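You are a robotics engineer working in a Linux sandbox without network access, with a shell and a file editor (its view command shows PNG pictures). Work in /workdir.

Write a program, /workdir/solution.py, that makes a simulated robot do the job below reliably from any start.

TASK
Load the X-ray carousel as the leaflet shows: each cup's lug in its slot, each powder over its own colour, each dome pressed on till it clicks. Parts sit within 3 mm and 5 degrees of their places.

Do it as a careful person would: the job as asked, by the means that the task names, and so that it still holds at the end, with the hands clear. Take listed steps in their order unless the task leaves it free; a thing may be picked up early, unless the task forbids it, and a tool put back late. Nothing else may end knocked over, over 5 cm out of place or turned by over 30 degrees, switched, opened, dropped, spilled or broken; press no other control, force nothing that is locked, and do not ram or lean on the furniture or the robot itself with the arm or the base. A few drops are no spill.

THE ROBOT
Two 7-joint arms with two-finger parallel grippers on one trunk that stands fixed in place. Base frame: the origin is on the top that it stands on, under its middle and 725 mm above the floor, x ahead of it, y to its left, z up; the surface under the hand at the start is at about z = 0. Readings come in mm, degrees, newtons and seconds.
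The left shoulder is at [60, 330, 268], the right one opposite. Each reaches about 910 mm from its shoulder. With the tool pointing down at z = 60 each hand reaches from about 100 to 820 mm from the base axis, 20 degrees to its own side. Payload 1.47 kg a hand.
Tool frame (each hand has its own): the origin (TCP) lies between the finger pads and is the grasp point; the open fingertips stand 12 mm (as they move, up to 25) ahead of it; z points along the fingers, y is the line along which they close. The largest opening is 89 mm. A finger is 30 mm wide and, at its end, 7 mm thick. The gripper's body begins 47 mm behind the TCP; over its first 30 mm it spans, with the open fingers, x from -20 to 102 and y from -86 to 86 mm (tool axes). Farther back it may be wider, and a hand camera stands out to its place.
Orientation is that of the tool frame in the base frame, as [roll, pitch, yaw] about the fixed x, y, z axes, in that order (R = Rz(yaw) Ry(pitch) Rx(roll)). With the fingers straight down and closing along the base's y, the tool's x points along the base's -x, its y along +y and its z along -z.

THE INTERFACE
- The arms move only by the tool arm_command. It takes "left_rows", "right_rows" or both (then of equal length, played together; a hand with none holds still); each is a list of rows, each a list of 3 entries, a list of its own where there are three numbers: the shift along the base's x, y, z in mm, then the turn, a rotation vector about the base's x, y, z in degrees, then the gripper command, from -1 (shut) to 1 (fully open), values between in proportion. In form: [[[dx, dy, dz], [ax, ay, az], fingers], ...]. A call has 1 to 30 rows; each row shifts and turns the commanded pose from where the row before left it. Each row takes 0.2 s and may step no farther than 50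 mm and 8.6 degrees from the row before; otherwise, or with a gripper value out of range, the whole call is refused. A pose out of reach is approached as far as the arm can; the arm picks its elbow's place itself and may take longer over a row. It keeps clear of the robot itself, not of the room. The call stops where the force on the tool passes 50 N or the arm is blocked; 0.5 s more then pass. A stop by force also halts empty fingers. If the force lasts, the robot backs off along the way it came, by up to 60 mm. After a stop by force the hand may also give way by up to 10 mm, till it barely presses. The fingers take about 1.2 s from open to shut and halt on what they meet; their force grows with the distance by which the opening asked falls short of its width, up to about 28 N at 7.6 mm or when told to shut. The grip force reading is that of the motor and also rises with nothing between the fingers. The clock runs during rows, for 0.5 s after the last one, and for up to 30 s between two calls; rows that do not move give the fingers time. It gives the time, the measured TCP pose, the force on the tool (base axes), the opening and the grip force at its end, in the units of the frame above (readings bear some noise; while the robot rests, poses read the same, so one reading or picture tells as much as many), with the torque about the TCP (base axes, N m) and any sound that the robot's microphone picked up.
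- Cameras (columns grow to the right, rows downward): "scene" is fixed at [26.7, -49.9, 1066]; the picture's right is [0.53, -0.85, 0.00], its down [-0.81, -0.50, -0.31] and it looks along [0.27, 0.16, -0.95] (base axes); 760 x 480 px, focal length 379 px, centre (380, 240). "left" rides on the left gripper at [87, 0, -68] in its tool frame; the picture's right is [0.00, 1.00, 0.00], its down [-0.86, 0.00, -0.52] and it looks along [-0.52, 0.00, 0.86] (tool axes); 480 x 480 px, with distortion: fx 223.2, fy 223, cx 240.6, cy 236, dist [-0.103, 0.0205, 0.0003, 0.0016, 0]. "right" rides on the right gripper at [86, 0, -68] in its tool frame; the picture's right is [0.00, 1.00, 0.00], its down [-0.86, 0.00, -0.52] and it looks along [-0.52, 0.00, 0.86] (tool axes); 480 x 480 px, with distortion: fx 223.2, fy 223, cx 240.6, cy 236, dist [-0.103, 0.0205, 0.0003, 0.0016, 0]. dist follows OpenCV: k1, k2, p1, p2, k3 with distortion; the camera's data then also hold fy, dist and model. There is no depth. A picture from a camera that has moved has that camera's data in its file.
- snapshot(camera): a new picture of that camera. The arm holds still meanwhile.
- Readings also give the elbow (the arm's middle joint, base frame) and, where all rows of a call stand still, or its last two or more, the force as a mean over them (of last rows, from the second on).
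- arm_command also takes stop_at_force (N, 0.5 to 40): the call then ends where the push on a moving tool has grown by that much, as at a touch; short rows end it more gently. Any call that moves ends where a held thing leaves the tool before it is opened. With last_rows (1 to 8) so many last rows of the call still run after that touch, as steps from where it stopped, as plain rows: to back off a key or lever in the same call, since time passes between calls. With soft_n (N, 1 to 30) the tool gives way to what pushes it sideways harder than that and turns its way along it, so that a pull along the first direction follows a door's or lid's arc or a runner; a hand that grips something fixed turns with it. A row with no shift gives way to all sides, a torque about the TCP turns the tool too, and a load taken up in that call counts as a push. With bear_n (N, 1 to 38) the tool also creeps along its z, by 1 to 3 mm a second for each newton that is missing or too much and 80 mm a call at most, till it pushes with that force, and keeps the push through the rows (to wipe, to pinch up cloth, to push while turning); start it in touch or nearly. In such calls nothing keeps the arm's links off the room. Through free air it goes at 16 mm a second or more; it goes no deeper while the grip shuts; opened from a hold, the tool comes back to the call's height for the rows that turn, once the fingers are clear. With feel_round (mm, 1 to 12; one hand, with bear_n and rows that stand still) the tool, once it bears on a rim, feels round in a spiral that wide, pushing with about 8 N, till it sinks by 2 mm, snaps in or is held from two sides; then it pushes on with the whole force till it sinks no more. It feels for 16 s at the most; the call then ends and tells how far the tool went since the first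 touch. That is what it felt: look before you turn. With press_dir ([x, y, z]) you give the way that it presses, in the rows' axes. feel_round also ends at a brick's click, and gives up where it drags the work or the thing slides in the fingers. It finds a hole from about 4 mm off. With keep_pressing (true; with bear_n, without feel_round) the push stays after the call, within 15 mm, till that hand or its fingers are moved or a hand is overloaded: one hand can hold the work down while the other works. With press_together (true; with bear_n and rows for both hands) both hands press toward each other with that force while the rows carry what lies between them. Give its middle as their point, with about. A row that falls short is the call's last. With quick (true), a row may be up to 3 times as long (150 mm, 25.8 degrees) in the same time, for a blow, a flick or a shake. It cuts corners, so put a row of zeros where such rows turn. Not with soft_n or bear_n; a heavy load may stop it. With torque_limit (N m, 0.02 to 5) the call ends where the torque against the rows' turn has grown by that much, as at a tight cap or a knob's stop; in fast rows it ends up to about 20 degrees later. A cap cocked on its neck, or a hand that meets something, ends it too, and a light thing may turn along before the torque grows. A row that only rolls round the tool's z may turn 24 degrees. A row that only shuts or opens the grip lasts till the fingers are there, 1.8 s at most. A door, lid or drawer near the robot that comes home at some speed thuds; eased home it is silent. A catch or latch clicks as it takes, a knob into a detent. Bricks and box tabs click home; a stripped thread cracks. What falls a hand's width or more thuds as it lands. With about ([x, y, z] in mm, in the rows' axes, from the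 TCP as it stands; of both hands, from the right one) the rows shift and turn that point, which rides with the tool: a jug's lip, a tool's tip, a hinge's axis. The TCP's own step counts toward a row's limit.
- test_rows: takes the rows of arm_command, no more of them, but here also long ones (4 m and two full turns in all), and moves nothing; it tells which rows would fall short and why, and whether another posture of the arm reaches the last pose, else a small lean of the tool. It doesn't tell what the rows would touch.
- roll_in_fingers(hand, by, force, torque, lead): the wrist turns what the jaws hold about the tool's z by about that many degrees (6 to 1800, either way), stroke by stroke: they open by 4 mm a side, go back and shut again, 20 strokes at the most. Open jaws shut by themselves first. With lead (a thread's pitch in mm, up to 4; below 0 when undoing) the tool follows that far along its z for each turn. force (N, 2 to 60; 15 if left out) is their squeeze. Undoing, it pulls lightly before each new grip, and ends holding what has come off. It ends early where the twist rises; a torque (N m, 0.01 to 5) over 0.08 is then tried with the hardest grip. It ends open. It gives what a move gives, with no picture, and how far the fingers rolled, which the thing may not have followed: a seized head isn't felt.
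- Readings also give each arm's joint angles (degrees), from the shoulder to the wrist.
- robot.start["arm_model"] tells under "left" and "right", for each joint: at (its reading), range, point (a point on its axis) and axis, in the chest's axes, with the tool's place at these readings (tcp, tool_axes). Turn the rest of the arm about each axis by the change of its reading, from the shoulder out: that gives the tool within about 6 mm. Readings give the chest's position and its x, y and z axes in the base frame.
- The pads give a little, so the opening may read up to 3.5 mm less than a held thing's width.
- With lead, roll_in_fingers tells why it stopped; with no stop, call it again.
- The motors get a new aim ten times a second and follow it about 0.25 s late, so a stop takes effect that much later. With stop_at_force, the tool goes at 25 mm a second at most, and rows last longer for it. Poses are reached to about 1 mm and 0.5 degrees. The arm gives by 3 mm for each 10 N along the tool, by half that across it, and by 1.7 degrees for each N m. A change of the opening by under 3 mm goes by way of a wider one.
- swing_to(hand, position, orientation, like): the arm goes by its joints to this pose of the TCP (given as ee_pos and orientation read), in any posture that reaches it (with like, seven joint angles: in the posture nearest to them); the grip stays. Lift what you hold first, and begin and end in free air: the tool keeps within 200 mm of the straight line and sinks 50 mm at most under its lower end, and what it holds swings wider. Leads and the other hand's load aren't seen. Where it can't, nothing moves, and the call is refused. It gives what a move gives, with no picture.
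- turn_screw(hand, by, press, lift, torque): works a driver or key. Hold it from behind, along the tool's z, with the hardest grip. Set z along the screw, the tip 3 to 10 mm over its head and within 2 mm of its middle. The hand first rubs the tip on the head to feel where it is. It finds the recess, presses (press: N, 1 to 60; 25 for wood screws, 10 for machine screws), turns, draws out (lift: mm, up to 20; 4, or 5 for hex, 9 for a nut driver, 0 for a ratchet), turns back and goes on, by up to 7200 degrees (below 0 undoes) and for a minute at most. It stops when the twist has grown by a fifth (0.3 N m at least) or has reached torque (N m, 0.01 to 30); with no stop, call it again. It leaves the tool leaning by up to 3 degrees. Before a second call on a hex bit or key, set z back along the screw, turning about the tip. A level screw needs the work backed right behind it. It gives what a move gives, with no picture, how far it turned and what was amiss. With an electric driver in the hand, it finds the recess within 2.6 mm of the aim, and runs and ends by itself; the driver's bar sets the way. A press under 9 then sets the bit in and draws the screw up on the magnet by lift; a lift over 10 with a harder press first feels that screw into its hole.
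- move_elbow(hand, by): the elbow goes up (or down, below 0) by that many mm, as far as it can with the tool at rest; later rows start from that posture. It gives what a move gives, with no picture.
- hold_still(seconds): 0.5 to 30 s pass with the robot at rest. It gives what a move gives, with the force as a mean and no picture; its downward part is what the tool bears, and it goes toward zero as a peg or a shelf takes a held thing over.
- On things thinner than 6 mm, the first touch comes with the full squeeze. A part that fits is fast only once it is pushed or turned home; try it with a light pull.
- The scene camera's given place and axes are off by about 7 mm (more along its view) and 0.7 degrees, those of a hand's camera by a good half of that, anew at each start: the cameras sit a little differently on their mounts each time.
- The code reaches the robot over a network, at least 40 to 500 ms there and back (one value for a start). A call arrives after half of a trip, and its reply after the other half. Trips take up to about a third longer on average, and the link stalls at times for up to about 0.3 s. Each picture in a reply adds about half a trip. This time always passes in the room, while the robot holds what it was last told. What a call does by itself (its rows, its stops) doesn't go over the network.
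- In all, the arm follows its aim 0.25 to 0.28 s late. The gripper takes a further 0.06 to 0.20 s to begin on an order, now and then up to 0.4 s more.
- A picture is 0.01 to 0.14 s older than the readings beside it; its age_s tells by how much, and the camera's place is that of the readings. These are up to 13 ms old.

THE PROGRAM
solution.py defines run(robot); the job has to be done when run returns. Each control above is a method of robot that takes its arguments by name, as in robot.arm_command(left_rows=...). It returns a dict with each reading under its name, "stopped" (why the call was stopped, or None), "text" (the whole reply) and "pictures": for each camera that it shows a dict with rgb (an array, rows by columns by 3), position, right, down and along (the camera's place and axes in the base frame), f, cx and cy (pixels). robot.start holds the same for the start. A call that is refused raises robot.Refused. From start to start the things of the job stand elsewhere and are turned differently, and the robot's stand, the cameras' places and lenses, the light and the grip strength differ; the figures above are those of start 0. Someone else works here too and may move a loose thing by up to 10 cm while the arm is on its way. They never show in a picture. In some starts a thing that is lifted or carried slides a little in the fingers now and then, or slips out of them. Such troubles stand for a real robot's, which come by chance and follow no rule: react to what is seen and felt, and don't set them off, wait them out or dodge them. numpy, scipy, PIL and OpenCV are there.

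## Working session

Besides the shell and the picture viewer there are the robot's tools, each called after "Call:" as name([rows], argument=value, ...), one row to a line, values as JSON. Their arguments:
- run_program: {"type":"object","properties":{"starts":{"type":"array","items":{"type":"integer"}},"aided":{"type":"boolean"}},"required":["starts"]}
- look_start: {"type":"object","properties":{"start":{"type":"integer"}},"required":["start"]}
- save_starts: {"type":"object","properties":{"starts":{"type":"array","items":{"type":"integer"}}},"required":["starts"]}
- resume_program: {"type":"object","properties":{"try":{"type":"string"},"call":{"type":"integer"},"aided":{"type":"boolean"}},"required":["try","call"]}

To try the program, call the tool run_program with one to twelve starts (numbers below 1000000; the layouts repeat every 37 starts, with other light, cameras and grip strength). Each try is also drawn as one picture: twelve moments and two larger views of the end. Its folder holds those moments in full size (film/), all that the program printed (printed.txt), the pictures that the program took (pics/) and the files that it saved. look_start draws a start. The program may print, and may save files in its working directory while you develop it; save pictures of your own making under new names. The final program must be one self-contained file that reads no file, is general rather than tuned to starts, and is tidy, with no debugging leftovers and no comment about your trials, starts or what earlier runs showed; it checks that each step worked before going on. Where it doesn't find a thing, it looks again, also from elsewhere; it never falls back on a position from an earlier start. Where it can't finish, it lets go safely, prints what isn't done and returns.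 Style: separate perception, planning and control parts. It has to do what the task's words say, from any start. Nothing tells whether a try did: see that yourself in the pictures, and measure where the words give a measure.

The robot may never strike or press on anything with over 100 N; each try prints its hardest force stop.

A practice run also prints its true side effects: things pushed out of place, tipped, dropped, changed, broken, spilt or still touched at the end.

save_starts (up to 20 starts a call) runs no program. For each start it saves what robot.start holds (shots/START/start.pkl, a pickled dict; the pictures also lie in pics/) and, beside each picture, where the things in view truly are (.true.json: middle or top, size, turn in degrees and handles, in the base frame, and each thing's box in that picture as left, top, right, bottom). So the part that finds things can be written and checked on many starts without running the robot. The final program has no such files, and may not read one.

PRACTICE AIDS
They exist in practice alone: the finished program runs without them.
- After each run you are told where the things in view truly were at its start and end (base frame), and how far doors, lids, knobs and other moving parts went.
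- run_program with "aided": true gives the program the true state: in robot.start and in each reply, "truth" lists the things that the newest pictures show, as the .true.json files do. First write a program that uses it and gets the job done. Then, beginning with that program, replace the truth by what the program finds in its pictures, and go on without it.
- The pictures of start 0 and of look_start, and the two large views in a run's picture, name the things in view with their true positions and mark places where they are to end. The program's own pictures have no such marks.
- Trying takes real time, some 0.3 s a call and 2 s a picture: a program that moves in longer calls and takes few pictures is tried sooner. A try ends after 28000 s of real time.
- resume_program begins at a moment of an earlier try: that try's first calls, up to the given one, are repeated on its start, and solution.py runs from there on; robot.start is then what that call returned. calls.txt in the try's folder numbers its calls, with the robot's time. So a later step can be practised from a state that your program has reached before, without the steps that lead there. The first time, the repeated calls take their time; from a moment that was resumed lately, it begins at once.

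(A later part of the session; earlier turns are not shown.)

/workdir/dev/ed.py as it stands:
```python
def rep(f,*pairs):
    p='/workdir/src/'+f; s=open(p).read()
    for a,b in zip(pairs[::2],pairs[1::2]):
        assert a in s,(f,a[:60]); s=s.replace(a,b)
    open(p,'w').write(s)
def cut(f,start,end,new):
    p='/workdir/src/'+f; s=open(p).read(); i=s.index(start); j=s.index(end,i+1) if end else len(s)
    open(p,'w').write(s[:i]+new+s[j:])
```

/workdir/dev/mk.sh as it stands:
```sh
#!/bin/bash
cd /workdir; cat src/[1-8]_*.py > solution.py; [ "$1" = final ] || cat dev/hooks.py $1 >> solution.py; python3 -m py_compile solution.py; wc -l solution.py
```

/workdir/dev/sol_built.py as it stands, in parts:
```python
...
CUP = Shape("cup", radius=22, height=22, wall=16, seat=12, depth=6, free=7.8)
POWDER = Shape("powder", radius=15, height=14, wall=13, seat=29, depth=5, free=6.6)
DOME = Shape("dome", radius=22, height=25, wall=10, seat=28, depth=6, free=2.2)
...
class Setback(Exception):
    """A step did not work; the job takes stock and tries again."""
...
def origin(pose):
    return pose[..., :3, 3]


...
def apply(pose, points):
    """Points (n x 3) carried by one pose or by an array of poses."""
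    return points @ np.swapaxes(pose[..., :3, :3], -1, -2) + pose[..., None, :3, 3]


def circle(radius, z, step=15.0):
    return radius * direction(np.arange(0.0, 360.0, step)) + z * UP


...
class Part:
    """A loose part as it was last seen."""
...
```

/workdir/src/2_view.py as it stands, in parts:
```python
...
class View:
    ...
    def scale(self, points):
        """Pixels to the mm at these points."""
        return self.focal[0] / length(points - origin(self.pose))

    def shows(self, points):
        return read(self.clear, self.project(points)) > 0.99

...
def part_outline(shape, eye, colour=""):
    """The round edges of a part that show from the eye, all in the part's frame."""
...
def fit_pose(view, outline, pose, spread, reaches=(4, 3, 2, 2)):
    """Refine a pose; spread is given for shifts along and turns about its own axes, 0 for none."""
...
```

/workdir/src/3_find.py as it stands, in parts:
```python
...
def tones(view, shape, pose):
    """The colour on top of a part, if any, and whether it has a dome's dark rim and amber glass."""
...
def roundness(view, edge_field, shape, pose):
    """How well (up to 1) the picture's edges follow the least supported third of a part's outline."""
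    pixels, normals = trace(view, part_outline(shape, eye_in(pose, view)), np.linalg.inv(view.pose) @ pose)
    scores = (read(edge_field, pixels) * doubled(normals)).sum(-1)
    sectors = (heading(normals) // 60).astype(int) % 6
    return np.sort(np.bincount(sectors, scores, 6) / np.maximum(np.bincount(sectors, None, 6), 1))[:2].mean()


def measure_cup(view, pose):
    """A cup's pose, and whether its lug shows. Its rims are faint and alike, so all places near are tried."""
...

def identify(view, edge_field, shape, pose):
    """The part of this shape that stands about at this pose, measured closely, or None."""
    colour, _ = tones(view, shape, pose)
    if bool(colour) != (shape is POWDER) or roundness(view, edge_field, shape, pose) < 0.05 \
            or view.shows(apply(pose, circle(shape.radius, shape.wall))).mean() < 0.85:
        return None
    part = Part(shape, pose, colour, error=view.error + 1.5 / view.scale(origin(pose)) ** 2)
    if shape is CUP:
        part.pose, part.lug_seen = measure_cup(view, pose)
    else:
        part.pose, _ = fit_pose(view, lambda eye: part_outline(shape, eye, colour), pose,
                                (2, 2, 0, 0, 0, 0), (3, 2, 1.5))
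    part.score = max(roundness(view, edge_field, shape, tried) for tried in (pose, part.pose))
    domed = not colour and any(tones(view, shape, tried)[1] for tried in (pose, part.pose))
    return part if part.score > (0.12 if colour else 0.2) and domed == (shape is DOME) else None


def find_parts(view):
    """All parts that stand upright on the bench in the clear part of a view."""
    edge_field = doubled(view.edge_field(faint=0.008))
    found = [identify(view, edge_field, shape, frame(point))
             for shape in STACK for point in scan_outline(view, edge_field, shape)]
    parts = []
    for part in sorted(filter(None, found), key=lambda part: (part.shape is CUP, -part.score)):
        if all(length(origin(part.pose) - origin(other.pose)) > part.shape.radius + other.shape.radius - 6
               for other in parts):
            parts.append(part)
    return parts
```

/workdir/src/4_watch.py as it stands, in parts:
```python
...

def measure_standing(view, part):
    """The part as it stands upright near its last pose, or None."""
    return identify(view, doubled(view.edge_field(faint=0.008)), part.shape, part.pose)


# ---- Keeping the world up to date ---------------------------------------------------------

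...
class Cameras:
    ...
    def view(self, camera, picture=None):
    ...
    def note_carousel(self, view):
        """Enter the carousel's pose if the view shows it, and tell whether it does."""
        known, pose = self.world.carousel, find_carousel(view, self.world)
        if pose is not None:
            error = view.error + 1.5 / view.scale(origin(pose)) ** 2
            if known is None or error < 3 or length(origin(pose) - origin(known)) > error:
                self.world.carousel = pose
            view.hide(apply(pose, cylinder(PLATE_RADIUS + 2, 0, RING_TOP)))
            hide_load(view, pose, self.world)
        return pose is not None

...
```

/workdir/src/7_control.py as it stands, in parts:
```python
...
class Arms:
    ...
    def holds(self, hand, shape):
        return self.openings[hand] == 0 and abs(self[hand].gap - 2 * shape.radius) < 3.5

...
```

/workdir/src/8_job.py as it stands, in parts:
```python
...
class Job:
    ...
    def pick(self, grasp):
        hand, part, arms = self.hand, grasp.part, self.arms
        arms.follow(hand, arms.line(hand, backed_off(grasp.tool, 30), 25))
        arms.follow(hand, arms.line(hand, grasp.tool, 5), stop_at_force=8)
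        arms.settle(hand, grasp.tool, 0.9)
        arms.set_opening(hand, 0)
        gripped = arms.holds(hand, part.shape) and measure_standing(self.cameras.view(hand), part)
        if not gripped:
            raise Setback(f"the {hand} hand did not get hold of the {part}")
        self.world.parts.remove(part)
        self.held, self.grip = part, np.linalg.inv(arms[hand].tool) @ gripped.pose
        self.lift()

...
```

```bash
cd /workdir; head -42 runs/010_start13/log.txt | cut -c1-330; tail -1 runs/010_start13/log.txt
```

```text
  survey -> [531.  312.4   0. ] yaw -86.5 tilt 0.0d[336,484]e16s9 bp[310,267]e18s7 rp[476,86]e18s7 gp[418,104]e17s6 c[439,641]e17s6L c[426,783]e19s5L c[353,574]e16s5L d[220,-110]e18s9 yp[309,-26]e17s7 d[162,-54]e33s9 d[111,549]e33s8
reach_for =========== left cup [438.8 641.2   0. ] yaw 87.4 tilt 0.0 real 7 | d[336,484]e16s9 bp[310,267]e18s7 rp[476,86]e18s7 gp[418,104]e17s6 c[439,641]e17s6L c[426,783]e19s5L c[353,574]e16s5L d[220,-110]e18s9 yp[309,-26]e17s7 d[162,-54]e33s9 d[111,549]e33s8
park right
   #2 t11.0 arm_c r n16  [ 379.9 -331.2  299.7] [180.    0.1 120. ] F [ 0.8  0.5 -0.6] gap 88.5 J [  20  -33  -16  134   -9   78 -111]  
calibrate left
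   #4 t16.5 arm_c l n22  [205.2 144.  129.6] [179.7   0.   62.8] F [-0.2 -0.6  0.7] gap 88.7 J [ 20 -50  35 168  30  60  91]  
   #5 snap 0 left
   #7 t21.9 arm_c l n15  [255.2 133.   90.5] [-179.9    0.1  -45.1] F [-0.2 -0.2  0.3] gap 88.7 J [ 33 -25  14 166   9  39  -6]  
   #8 snap 1 left
   #10 t27.2 arm_c l n17  [223.6  92.5 109.7] [-179.8   -0.2 -170.5] F [ 0.1 -0.8 -0.4] gap 88.7 J [  60  -25   -5  162   -3   43 -113]  
   #11 snap 2 left
  calibrate -> [ 91.1   1.8 -72.4] [234.4 123.6   0. ] yaw 120.5 tilt 0.0
   #13 t35.9 arm_c l n30  [453.9 514.  111. ] [-179.9    0.9   22.7] F [ 0.6 -0.3 -0.3] gap 58.1 J [  2   4 -27 133   3  44  -4]  
   #14 t38.2 arm_c l n8  [438.8 641.7 112.1] [179.9   0.1  67.8] F [-0.1  0.3  0.1] gap 58.1 J [ -6  15 -35 121  12  47  20]  
   #15 snap 3 left
   #17 t41.6 arm_c l n3  [435.2 645.6 110.8] [-180.     0.    79.9] F [-0.1  0.6 -1. ] gap 58.1 J [ -5  16 -36 122  13  46  30]  
  reach_for -> green cost 25 [435.4 646.    0. ] yaw 90.0 tilt 0.0 tool [490.6  40.1  31.3  39.9  -0. ] | TRUE sample cup err [ 0.3 -0.   0. ] yaw 91.0 tilt 0
   #18 t43.0 arm_c l n3  [435.8 645.7  61.1] [-180.     0.1   79.9] F [ 0.3 -0.4 -0.1] gap 58.1 J [ -5  23 -36 123  20  40  25]  
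   #19 t45.1 arm_c l n7 {'stop_at_force': 8} [435.6 646.2  30.9] [-180.     0.1   79.9] F [-0.3 -0.8  0.1] gap 58.1 J [ -8  27 -33 123  24  37  23]  
   #20 t46.9 arm_c l n2  [435.5 646.1  31.1] [179.9   0.1  79.9] F [ 0.9 -0.3 -0.5] gap 43.2 J [ -8  26 -33 123  24  37  23]  
   #21 snap 4 left
SETBACK in pick the left hand did not get hold of the cup
recover left
   #22 t49.2 arm_c l n2  [435.5 646.   31. ] [-179.9   -0.4   79.9] F [-1.3 -0.2  0.2] gap 58.5 J [ -7  26 -33 123  24  36  23]  
   #23 t51.1 arm_c l n5  [434.8 644.4 105.3] [-179.9   -0.4   79.9] F [ 0.3 -0.2 -0.3] gap 58.5 J [ -2  16 -39 122  14  45  30]  
   #24 snap 5 left
reach_for =========== left cup [353.2 574.4   0. ] yaw -31.2 tilt 0.0 real 57 | d[331,487]e3s9 bp[310,267]e18s7 rp[476,86]e18s7 gp[423,101]e15s6 c[436,646]e1s8L c[423,787]e1s8L c[353,574]e16s5L d[229,-95]e14s9 yp[309,-26]e17s7 d[154,-40]e13s9 d[107,564]e6s8
park right
   #26 t56.5 arm_c l n13  [353.1 575.7 110.7] [-179.7    0.1  -11. ] F [-0.2 -0.2 -0.3] gap 58.5 J [ -5  -7 -35 145  -7  41 -46]  
   #27 snap 6 left
   #29 t60.4 arm_c l n3  [349.  575.3 111.8] [179.9   0.  -20.6] F [-0.2 -0.7  0. ] gap 58.5 J [ -5  -8 -36 145  -7  42 -56]  
  reach_for -> yellow cost 21 [348.7 575.8   0. ] yaw -30.6 tilt 0.0 tool [379.2  40.4  31.3 -61.   -0. ] | TRUE sample cup err [ 0.2 -0.2  0. ] yaw -30.0 tilt 0
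   #30 t61.9 arm_c l n4  [347.8 576.3  60.9] [179.9   0.1 -20.5] F [0.2 0.4 0.7] gap 58.5 J [ -4   2 -37 147   2  32 -62]  
   #31 t64.1 arm_c l n7 {'stop_at_force': 8} [349.3 576.2  31.9] [179.9   0.  -20.5] F [0.6 0.6 0.2] gap 58.5 J [ -5   8 -34 148  10  26 -68]  
   #32 t65.3 arm_c l n2  [349.2 576.1  31.7] [179.9   0.  -20.5] F [-0.3  0.6  0.1] gap 58.5 J [ -5   8 -34 148  10  26 -68]  
   #33 t67.1 arm_c l n2  [348.4 575.5  32. ] [179.9   0.  -20.9] F [ 0.9 -0.1 -1.5] gap 43.2 J [ -5   8 -34 148  10  26 -69]  
   #34 snap 7 left
SETBACK in pick the left hand did not get hold of the cup
recover left
   #35 t69.1 arm_c l n2  [348.4 575.5  31.9] [179.9   0.  -20.9] F [-0.4  1.4 -0.1] gap 58.4 J [ -5   8 -34 148  10  26 -69]  
   #36 t70.8 arm_c l n5  [348.1 575.5 105. ] [179.9   0.  -20.9] F [-0.9 -0.4 -0.6] gap 58.4 J [ -5  -7 -36 146  -6  40 -57]  
   #37 snap 8 left
END real 582.8617017269135
```

```bash
cd /workdir/dev; wc -l ../src/*; python3 - <<'EOF'
from ed import *
cut('3_find.py','def identify(','def find_parts','''def measure_standing(view, shape, pose, colour):
    """The exact pose of a part that stands upright about at this pose, and whether a lug shows."""
    if shape is CUP:
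        return measure_cup(view, pose)
    return fit_pose(view, lambda eye: part_outline(shape, eye, colour), pose, (2, 2, 0, 0, 0, 0), (3, 2, 1.5))[0], False


def identify(view, edge_field, shape, guess):
    """The part of this shape that stands about at the guessed pose, or None."""
    colour, _ = tones(view, shape, guess)
    if bool(colour) != (shape is POWDER) or roundness(view, edge_field, shape, guess) < 0.05 \\
            or view.shows(apply(guess, circle(shape.radius, shape.wall))).mean() < 0.85:
        return None
    pose, lug_seen = measure_standing(view, shape, guess, colour)
    score = max(roundness(view, edge_field, shape, tried) for tried in (guess, pose))
    domed = not colour and any(tones(view, shape, tried)[1] for tried in (guess, pose))
    if score < (0.12 if colour else 0.2) or domed != (shape is DOME):
        return None
    return Part(shape, pose, colour, lug_seen, score, view.error_at(origin(pose)))


''')
cut('4_watch.py','def measure_standing','# ---- Keeping','')
rep('4_watch.py','error = view.error + 1.5 / view.scale(origin(pose)) ** 2','error = view.error_at(origin(pose))')
rep('2_view.py','    def shows(self','''    def error_at(self, point):
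        """How far off a place measured in this view may be."""
        return self.error + 1.5 / self.scale(point) ** 2

    def shows(self''')
rep('8_job.py','''        gripped = arms.holds(hand, part.shape) and measure_standing(self.cameras.view(hand), part)
        if not gripped:
            raise Setback(f"the {hand} hand did not get hold of the {part}")
''','''        if not arms.holds(hand, part.shape):
            raise Setback(f"the {hand} hand did not get hold of the {part}")
        part.pose, part.lug_seen = measure_standing(self.cameras.view(hand), part.shape, part.pose, part.colour)
''','@ gripped.pose','@ part.pose')
EOF
echo "MAX_SETBACKS = 7" > short.py; ./mk.sh dev/short.py
```

```text
  192 ../src/1_geometry.py
  333 ../src/2_view.py
  230 ../src/3_find.py
  120 ../src/4_watch.py
  199 ../src/5_plan.py
  146 ../src/6_choose.py
  108 ../src/7_control.py
  293 ../src/8_job.py
 1621 total
1689 solution.py
```

Call:
run_program(starts=[13], aided=true)

```text
start 13: the program ran to its end; ended at 544 s after 358 calls; force stops 0; side effects: none; picture: runs/011_start13/film.png
truly, at the start (base frame, mm): sample carousel middle [234.0, 124.0, 19.0], turned 76.0 degrees; sample cup middle [247.0, 407.0, 11.0], turned -91.0 degrees; blue powder sample middle [318.0, 266.0, 7.0], turned -116.0 degrees; sample cup middle [417.0, 788.0, 11.0], turned 177.0 degrees; red powder sample middle [484.0, 86.0, 7.0], turned 5.0 degrees; sample cup middle [435.0, 650.0, 11.0], turned 91.0 degrees; green powder sample middle [426.0, 104.0, 7.0], turned -102.0 degrees; sample cup middle [352.0, 574.0, 11.0], turned -30.0 degrees; yellow powder sample middle [316.0, -24.0, 7.0], turned 8.0 degrees; sample dome middle [100.0, 559.0, 12.0],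 turned 92.0 degrees; sample dome middle [330.0, 485.0, 12.0], turned -93.0 degrees; sample dome middle [149.0, -42.0, 12.0], turned 110.0 degrees; sample dome middle [228.0, -107.0, 12.0], turned 118.0 degrees; leaflet middle [629.0, 319.0, 133.0], turned -86.0 degrees
truly, at the end (base frame, mm): sample carousel middle [234.0, 124.0, 19.0], turned 76.0 degrees; sample cup middle [186.0, 95.0, 23.0], turned -149.0 degrees; blue powder sample middle [188.0, 97.0, 36.0], turned -124.0 degrees; sample cup middle [205.0, 173.0, 23.0], turned 121.0 degrees; red powder sample middle [207.0, 170.0, 36.0], turned 4.0 degrees; sample cup middle [283.0, 153.0, 23.0], turned 31.0 degrees; green powder sample middle [280.0, 151.0, 36.0], turned -112.0 degrees; sample cup middle [264.0, 76.0, 23.0], turned -60.0 degrees; yellow powder sample middle [261.0, 79.0, 36.0], turned -5.0 degrees; sample dome middle [207.0, 170.0, 40.0], turned 83.0 degrees; sample dome middle [280.0, 151.0, 40.0], turned -83.0 degrees; sample dome middle [189.0, 97.0, 40.0], turned 140.0 degrees; sample dome middle [262.0, 79.0, 40.0], turned 119.0 degrees
Setback: the left hand did not get hold of the cup.
Setback: the left hand has no free way.
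Setback: a dome is not where it was seen.
{'red': 3, 'blue': 3, 'yellow': 3, 'green': 3}
```

View /workdir/runs/011_start13/film.png

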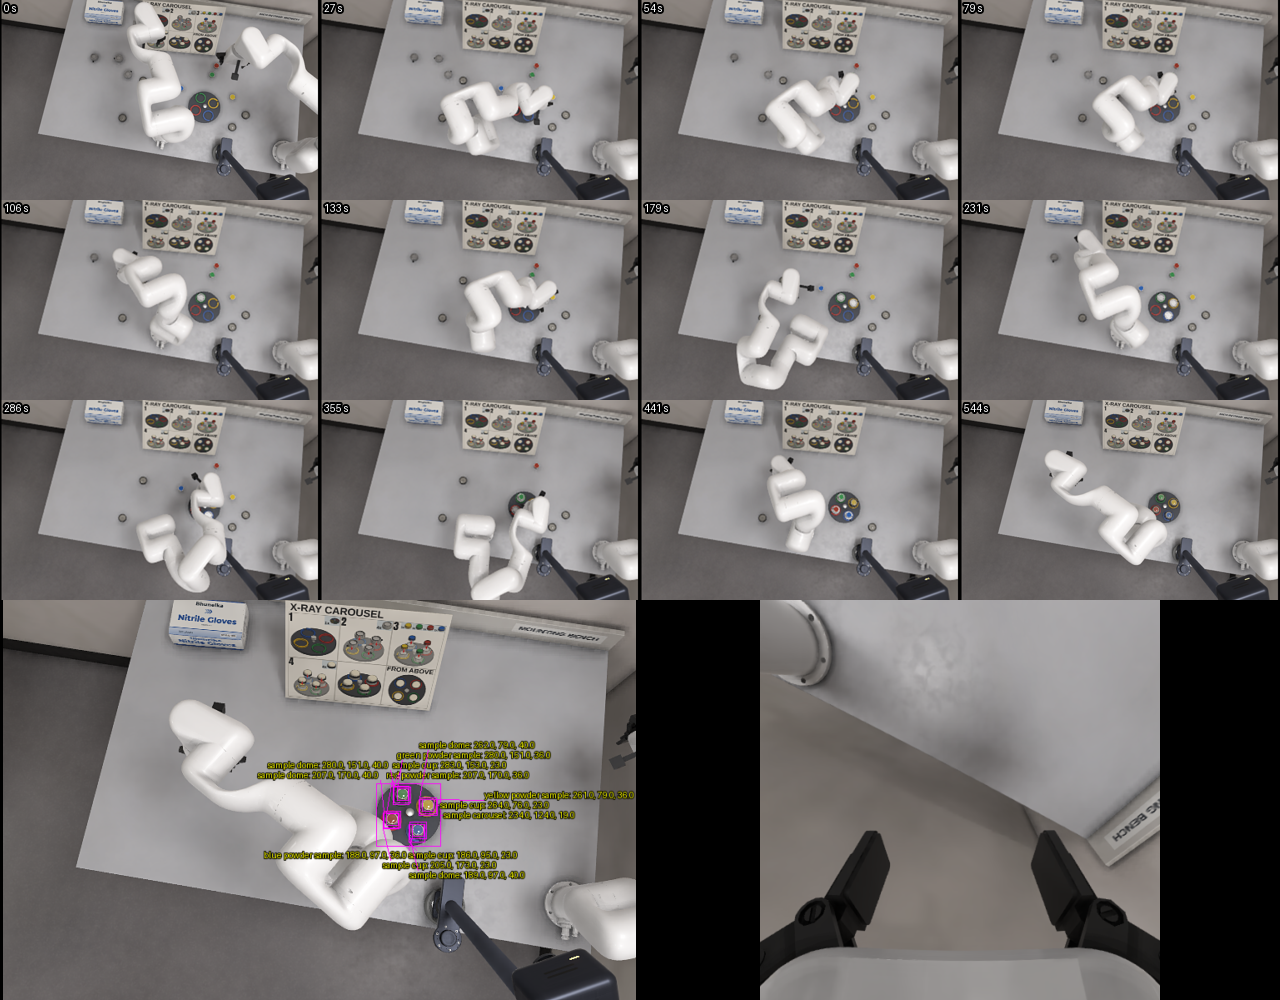

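```bash
cd /workdir; L=runs/011_start13/log.txt; grep -E "pick ->|check_load|touch_down|insert ->|SETB|HEARD|END" $L | sed 's/sample //; s/ J \[.*\]//' | cut -c1-150 | head -100; grep TEST $L | cut -c1-300 | head -4
```

```text
  pick -> [-0.29, -0.42, 31.4] pitch -0.3 spin -12.0
  check_load -> [-0.63, -0.42, 33.68] pitch -3.1 spin -12.0| TRUE cup err [-0.5  0.3 -2.6] yaw 32.0 tilt 0
touch_down off [-0.  -0.3  7.8]
  touch_down -> off [-0.  -0.   4.3]
  insert -> False
  check_load -> [-1.19, -0.42, 34.14] pitch -2.5 spin -12.2| TRUE cup err [-1.5 -0.5 -1.2] yaw 32.0 tilt 3
touch_down off [ 0.2 -0.1  7.6]
  touch_down -> off [-0.5  0.2  3.6]
  insert -> False
  check_load -> [-1.63, -0.42, 34.52] pitch -1.9 spin -12.3| TRUE cup err [-2.  -0.6 -1.2] yaw 31.0 tilt 2
touch_down off [-0.1  0.7  7.9]
  touch_down -> off [-0.1 -0.2  3.7]
  insert -> True
SETBACK in pick the left hand did not get hold of the cup
  pick -> [0.81, 0.06, 31.0] pitch -0.1 spin 0.3
  check_load -> [-1.3, 0.06, 35.21] pitch -2.2 spin 0.2| TRUE cup err [-0.9  1.1 -3.8] yaw -59.0 tilt 0
touch_down off [0.4 0.3 8.1]
  touch_down -> off [-0.1 -0.   3.2]
  insert -> False
  check_load -> [-1.96, 0.06, 38.28] pitch -6.7 spin 0.1| TRUE cup err [-1.2  3.  -6.3] yaw -59.0 tilt 2
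touch_down off [-0.6  0.9  8.2]
  touch_down -> off [-0.4  0.6  2.1]
  insert -> False
  check_load -> [-1.85, 0.06, 38.11] pitch -6.7 spin 0.1| TRUE cup err [-2.5  3.4 -2.9] yaw -59.0 tilt 7
touch_down off [0.5 0.5 7.6]
  touch_down -> off [ 0.1 -0.7  2.8]
  insert -> True
  pick -> [0.61, 0.03, 31.3] pitch -0.0 spin 10.7
  check_load -> [-1.59, 0.03, 35.71] pitch -2.1 spin 12.0| TRUE cup err [ 1.5  1.3 -4.3] yaw -149.0 tilt 0
touch_down off [0.2 0.3 8.2]
  touch_down -> off [ 0.3 -0.2  3.3]
  insert -> False
  check_load -> [-1.49, 0.03, 35.38] pitch -1.7 spin 11.5| TRUE cup err [ 1.8  1.9 -2.7] yaw -148.0 tilt 2
touch_down off [ 0.3 -0.3  8.1]
  touch_down -> off [ 0.5 -0.1  2.6]
  insert -> False
  check_load -> [-1.27, 0.03, 35.19] pitch -1.7 spin 11.8| TRUE cup err [ 1.3  1.1 -3. ] yaw -148.0 tilt 2
touch_down off [-0.1 -0.1  7.8]
  touch_down -> off [0.  0.3 2.8]
  insert -> True
  pick -> [-0.71, -0.19, 31.2] pitch 0.2 spin -19.0
  check_load -> [-0.84, -0.19, 32.16] pitch -0.3 spin -19.4| TRUE cup err [-0.5 -0.2 -0.5] yaw 122.0 tilt 1
touch_down off [-0.5 -0.4  7.9]
  touch_down -> off [ 0.  -0.4 -0.5]
  insert -> True
  pick -> [0.89, -0.14, 30.8] pitch 0.0 spin 50.1
  check_load -> [-3.92, -0.14, 35.32] pitch 2.2 spin 50.1| TRUE green powder err [-3.5 -2.3 -4.2] yaw -112.0 tilt 0
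touch_down off [-0.  -0.1  7.4]
  touch_down -> off [-0.   0.3  0.1]
  insert -> True
  pick -> [-0.21, 0.02, 31.1] pitch -0.1 spin 10.3
  check_load -> [-4.69, 0.02, 35.07] pitch 2.6 spin 10.3| TRUE yellow powder err [-3.9 -0.5 -3.3] yaw -2.0 tilt 0
touch_down off [-0.3  0.1  7.1]
  touch_down -> off [ 0.2 -0.2  0.7]
  insert -> True
  pick -> [0.62, 0.01, 31.5] pitch 0.2 spin -9.8
  check_load -> [-4.61, 0.01, 36.55] pitch 3.0 spin -9.8| TRUE blue powder err [-4.7  1.3 -4.7] yaw -125.0 tilt 0
touch_down off [ 0.4 -0.3  7.3]
  touch_down -> off [-0.7  0.1 -0.4]
  insert -> True
  pick -> [0.26, 0.14, 31.0] pitch -0.1 spin -29.8
  check_load -> [-5.95, 0.14, 36.88] pitch 3.2 spin -29.8| TRUE red powder err [-4.4  2.5 -6. ] yaw 6.0 tilt 0
touch_down off [-0.  -0.8  6.5]
  touch_down -> off [-0.4  0.6 -0.9]
  insert -> True
SETBACK in travel the left hand has no free way
  pick -> [0.21, 0.03, 25.6] pitch 0.1 spin -70.1
  check_load -> [0.42, 0.03, 25.01] pitch -0.0 spin -70.1| TRUE dome err [ 0.7 -0.7  0.3] yaw 119.0 tilt 0
touch_down off [-0.3 -0.4  7.4]
   #277 t424.3 arm_c l n8 {'stop_at_force': 3} [262.1  78.5  53.6] [179.7   0.2 -69.3] F [-0.5 -1.  -0.6] gap 43.7 STOP stopped in row 8 (left hand): 
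  touch_down -> off [0.5 0.2 0.6]
  insert -> True
  pick -> [0.96, -0.01, 25.3] pitch 0.1 spin -20.0
  check_load -> [0.89, -0.01, 26.01] pitch -1.4 spin -20.0| TRUE dome err [ 0.3 -0.5 -0.9] yaw -83.0 tilt 0
touch_down off [0.3 0.5 7.6]
  touch_down -> off [1.1 0.4 0.2]
   #300 t459.5 arm_c l n5 {'bear_n': 8} [280.6 151.   53.4] [-179.9    1.6   -9.8] F [-2.3  1.   6.8] gap 43.9  HEARD snap
  insert -> True
SETBACK in reach_for a dome is not where it was seen
  pick -> [0.92, 0.28, 25.69] pitch -0.4 spin -29.7
  check_load -> [1.0, 0.28, 26.2] pitch -1.8 spin -29.7| TRUE dome err [ 0.4 -1.  -0.8] yaw 83.0 tilt 1
touch_down off [ 0.2 -0.1  8. ]
   #323 t495.0 arm_c l n8 {'stop_at_force': 3} [207.6 169.2  54.2] [-179.7    1.8  -39.1] F [-0.1  0.7 -0.7] gap 43.1 STOP stopped in row 8 (left hand
  touch_down -> off [ 0.5 -0.3 -0. ]
  insert -> True
  pick -> [-0.32, 0.22, 26.4] pitch 0.3 spin -40.1
  check_load -> [-0.44, 0.22, 27.09] pitch -1.3 spin -40.1| TRUE dome err [ 0.2  0.2 -0.6] yaw 140.0 tilt 0
touch_down off [-0.2 -0.3  7.6]
   #352 t529.8 arm_c l n8 {'stop_at_force': 3} [189.8  96.4  54.3] [-180.     1.3   -9.4] F [ 0.7 -0.1  0.2] gap 43.5 STOP stopped in row 8 (left hand
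  touch_down -> off [-0.1 -0.3 -0.8]
  insert -> True
END real 564.0534579753876
   #243 TEST left hand would fall short: row 9 (row 9: the arm would meet the robot's body; short by 39.0 mm and 0.0 degrees; another posture of the arm reaches the last pose)
   #244 TEST left hand would fall short: row 9 (row 9: the arm would meet the robot's body; short by 39.0 mm and 0.0 degrees; another posture of the arm reaches the last pose)
   #245 TEST left hand would fall short: row 9 (row 9: the arm would meet the robot's body; short by 39.0 mm and 0.0 degrees; another posture of the arm reaches the last pose)
   #246 TEST left hand would fall short: row 9 (row 9: the arm would meet the robot's body; short by 26.0 mm and 4.0 degrees; another posture of the arm reaches the last pose)
```

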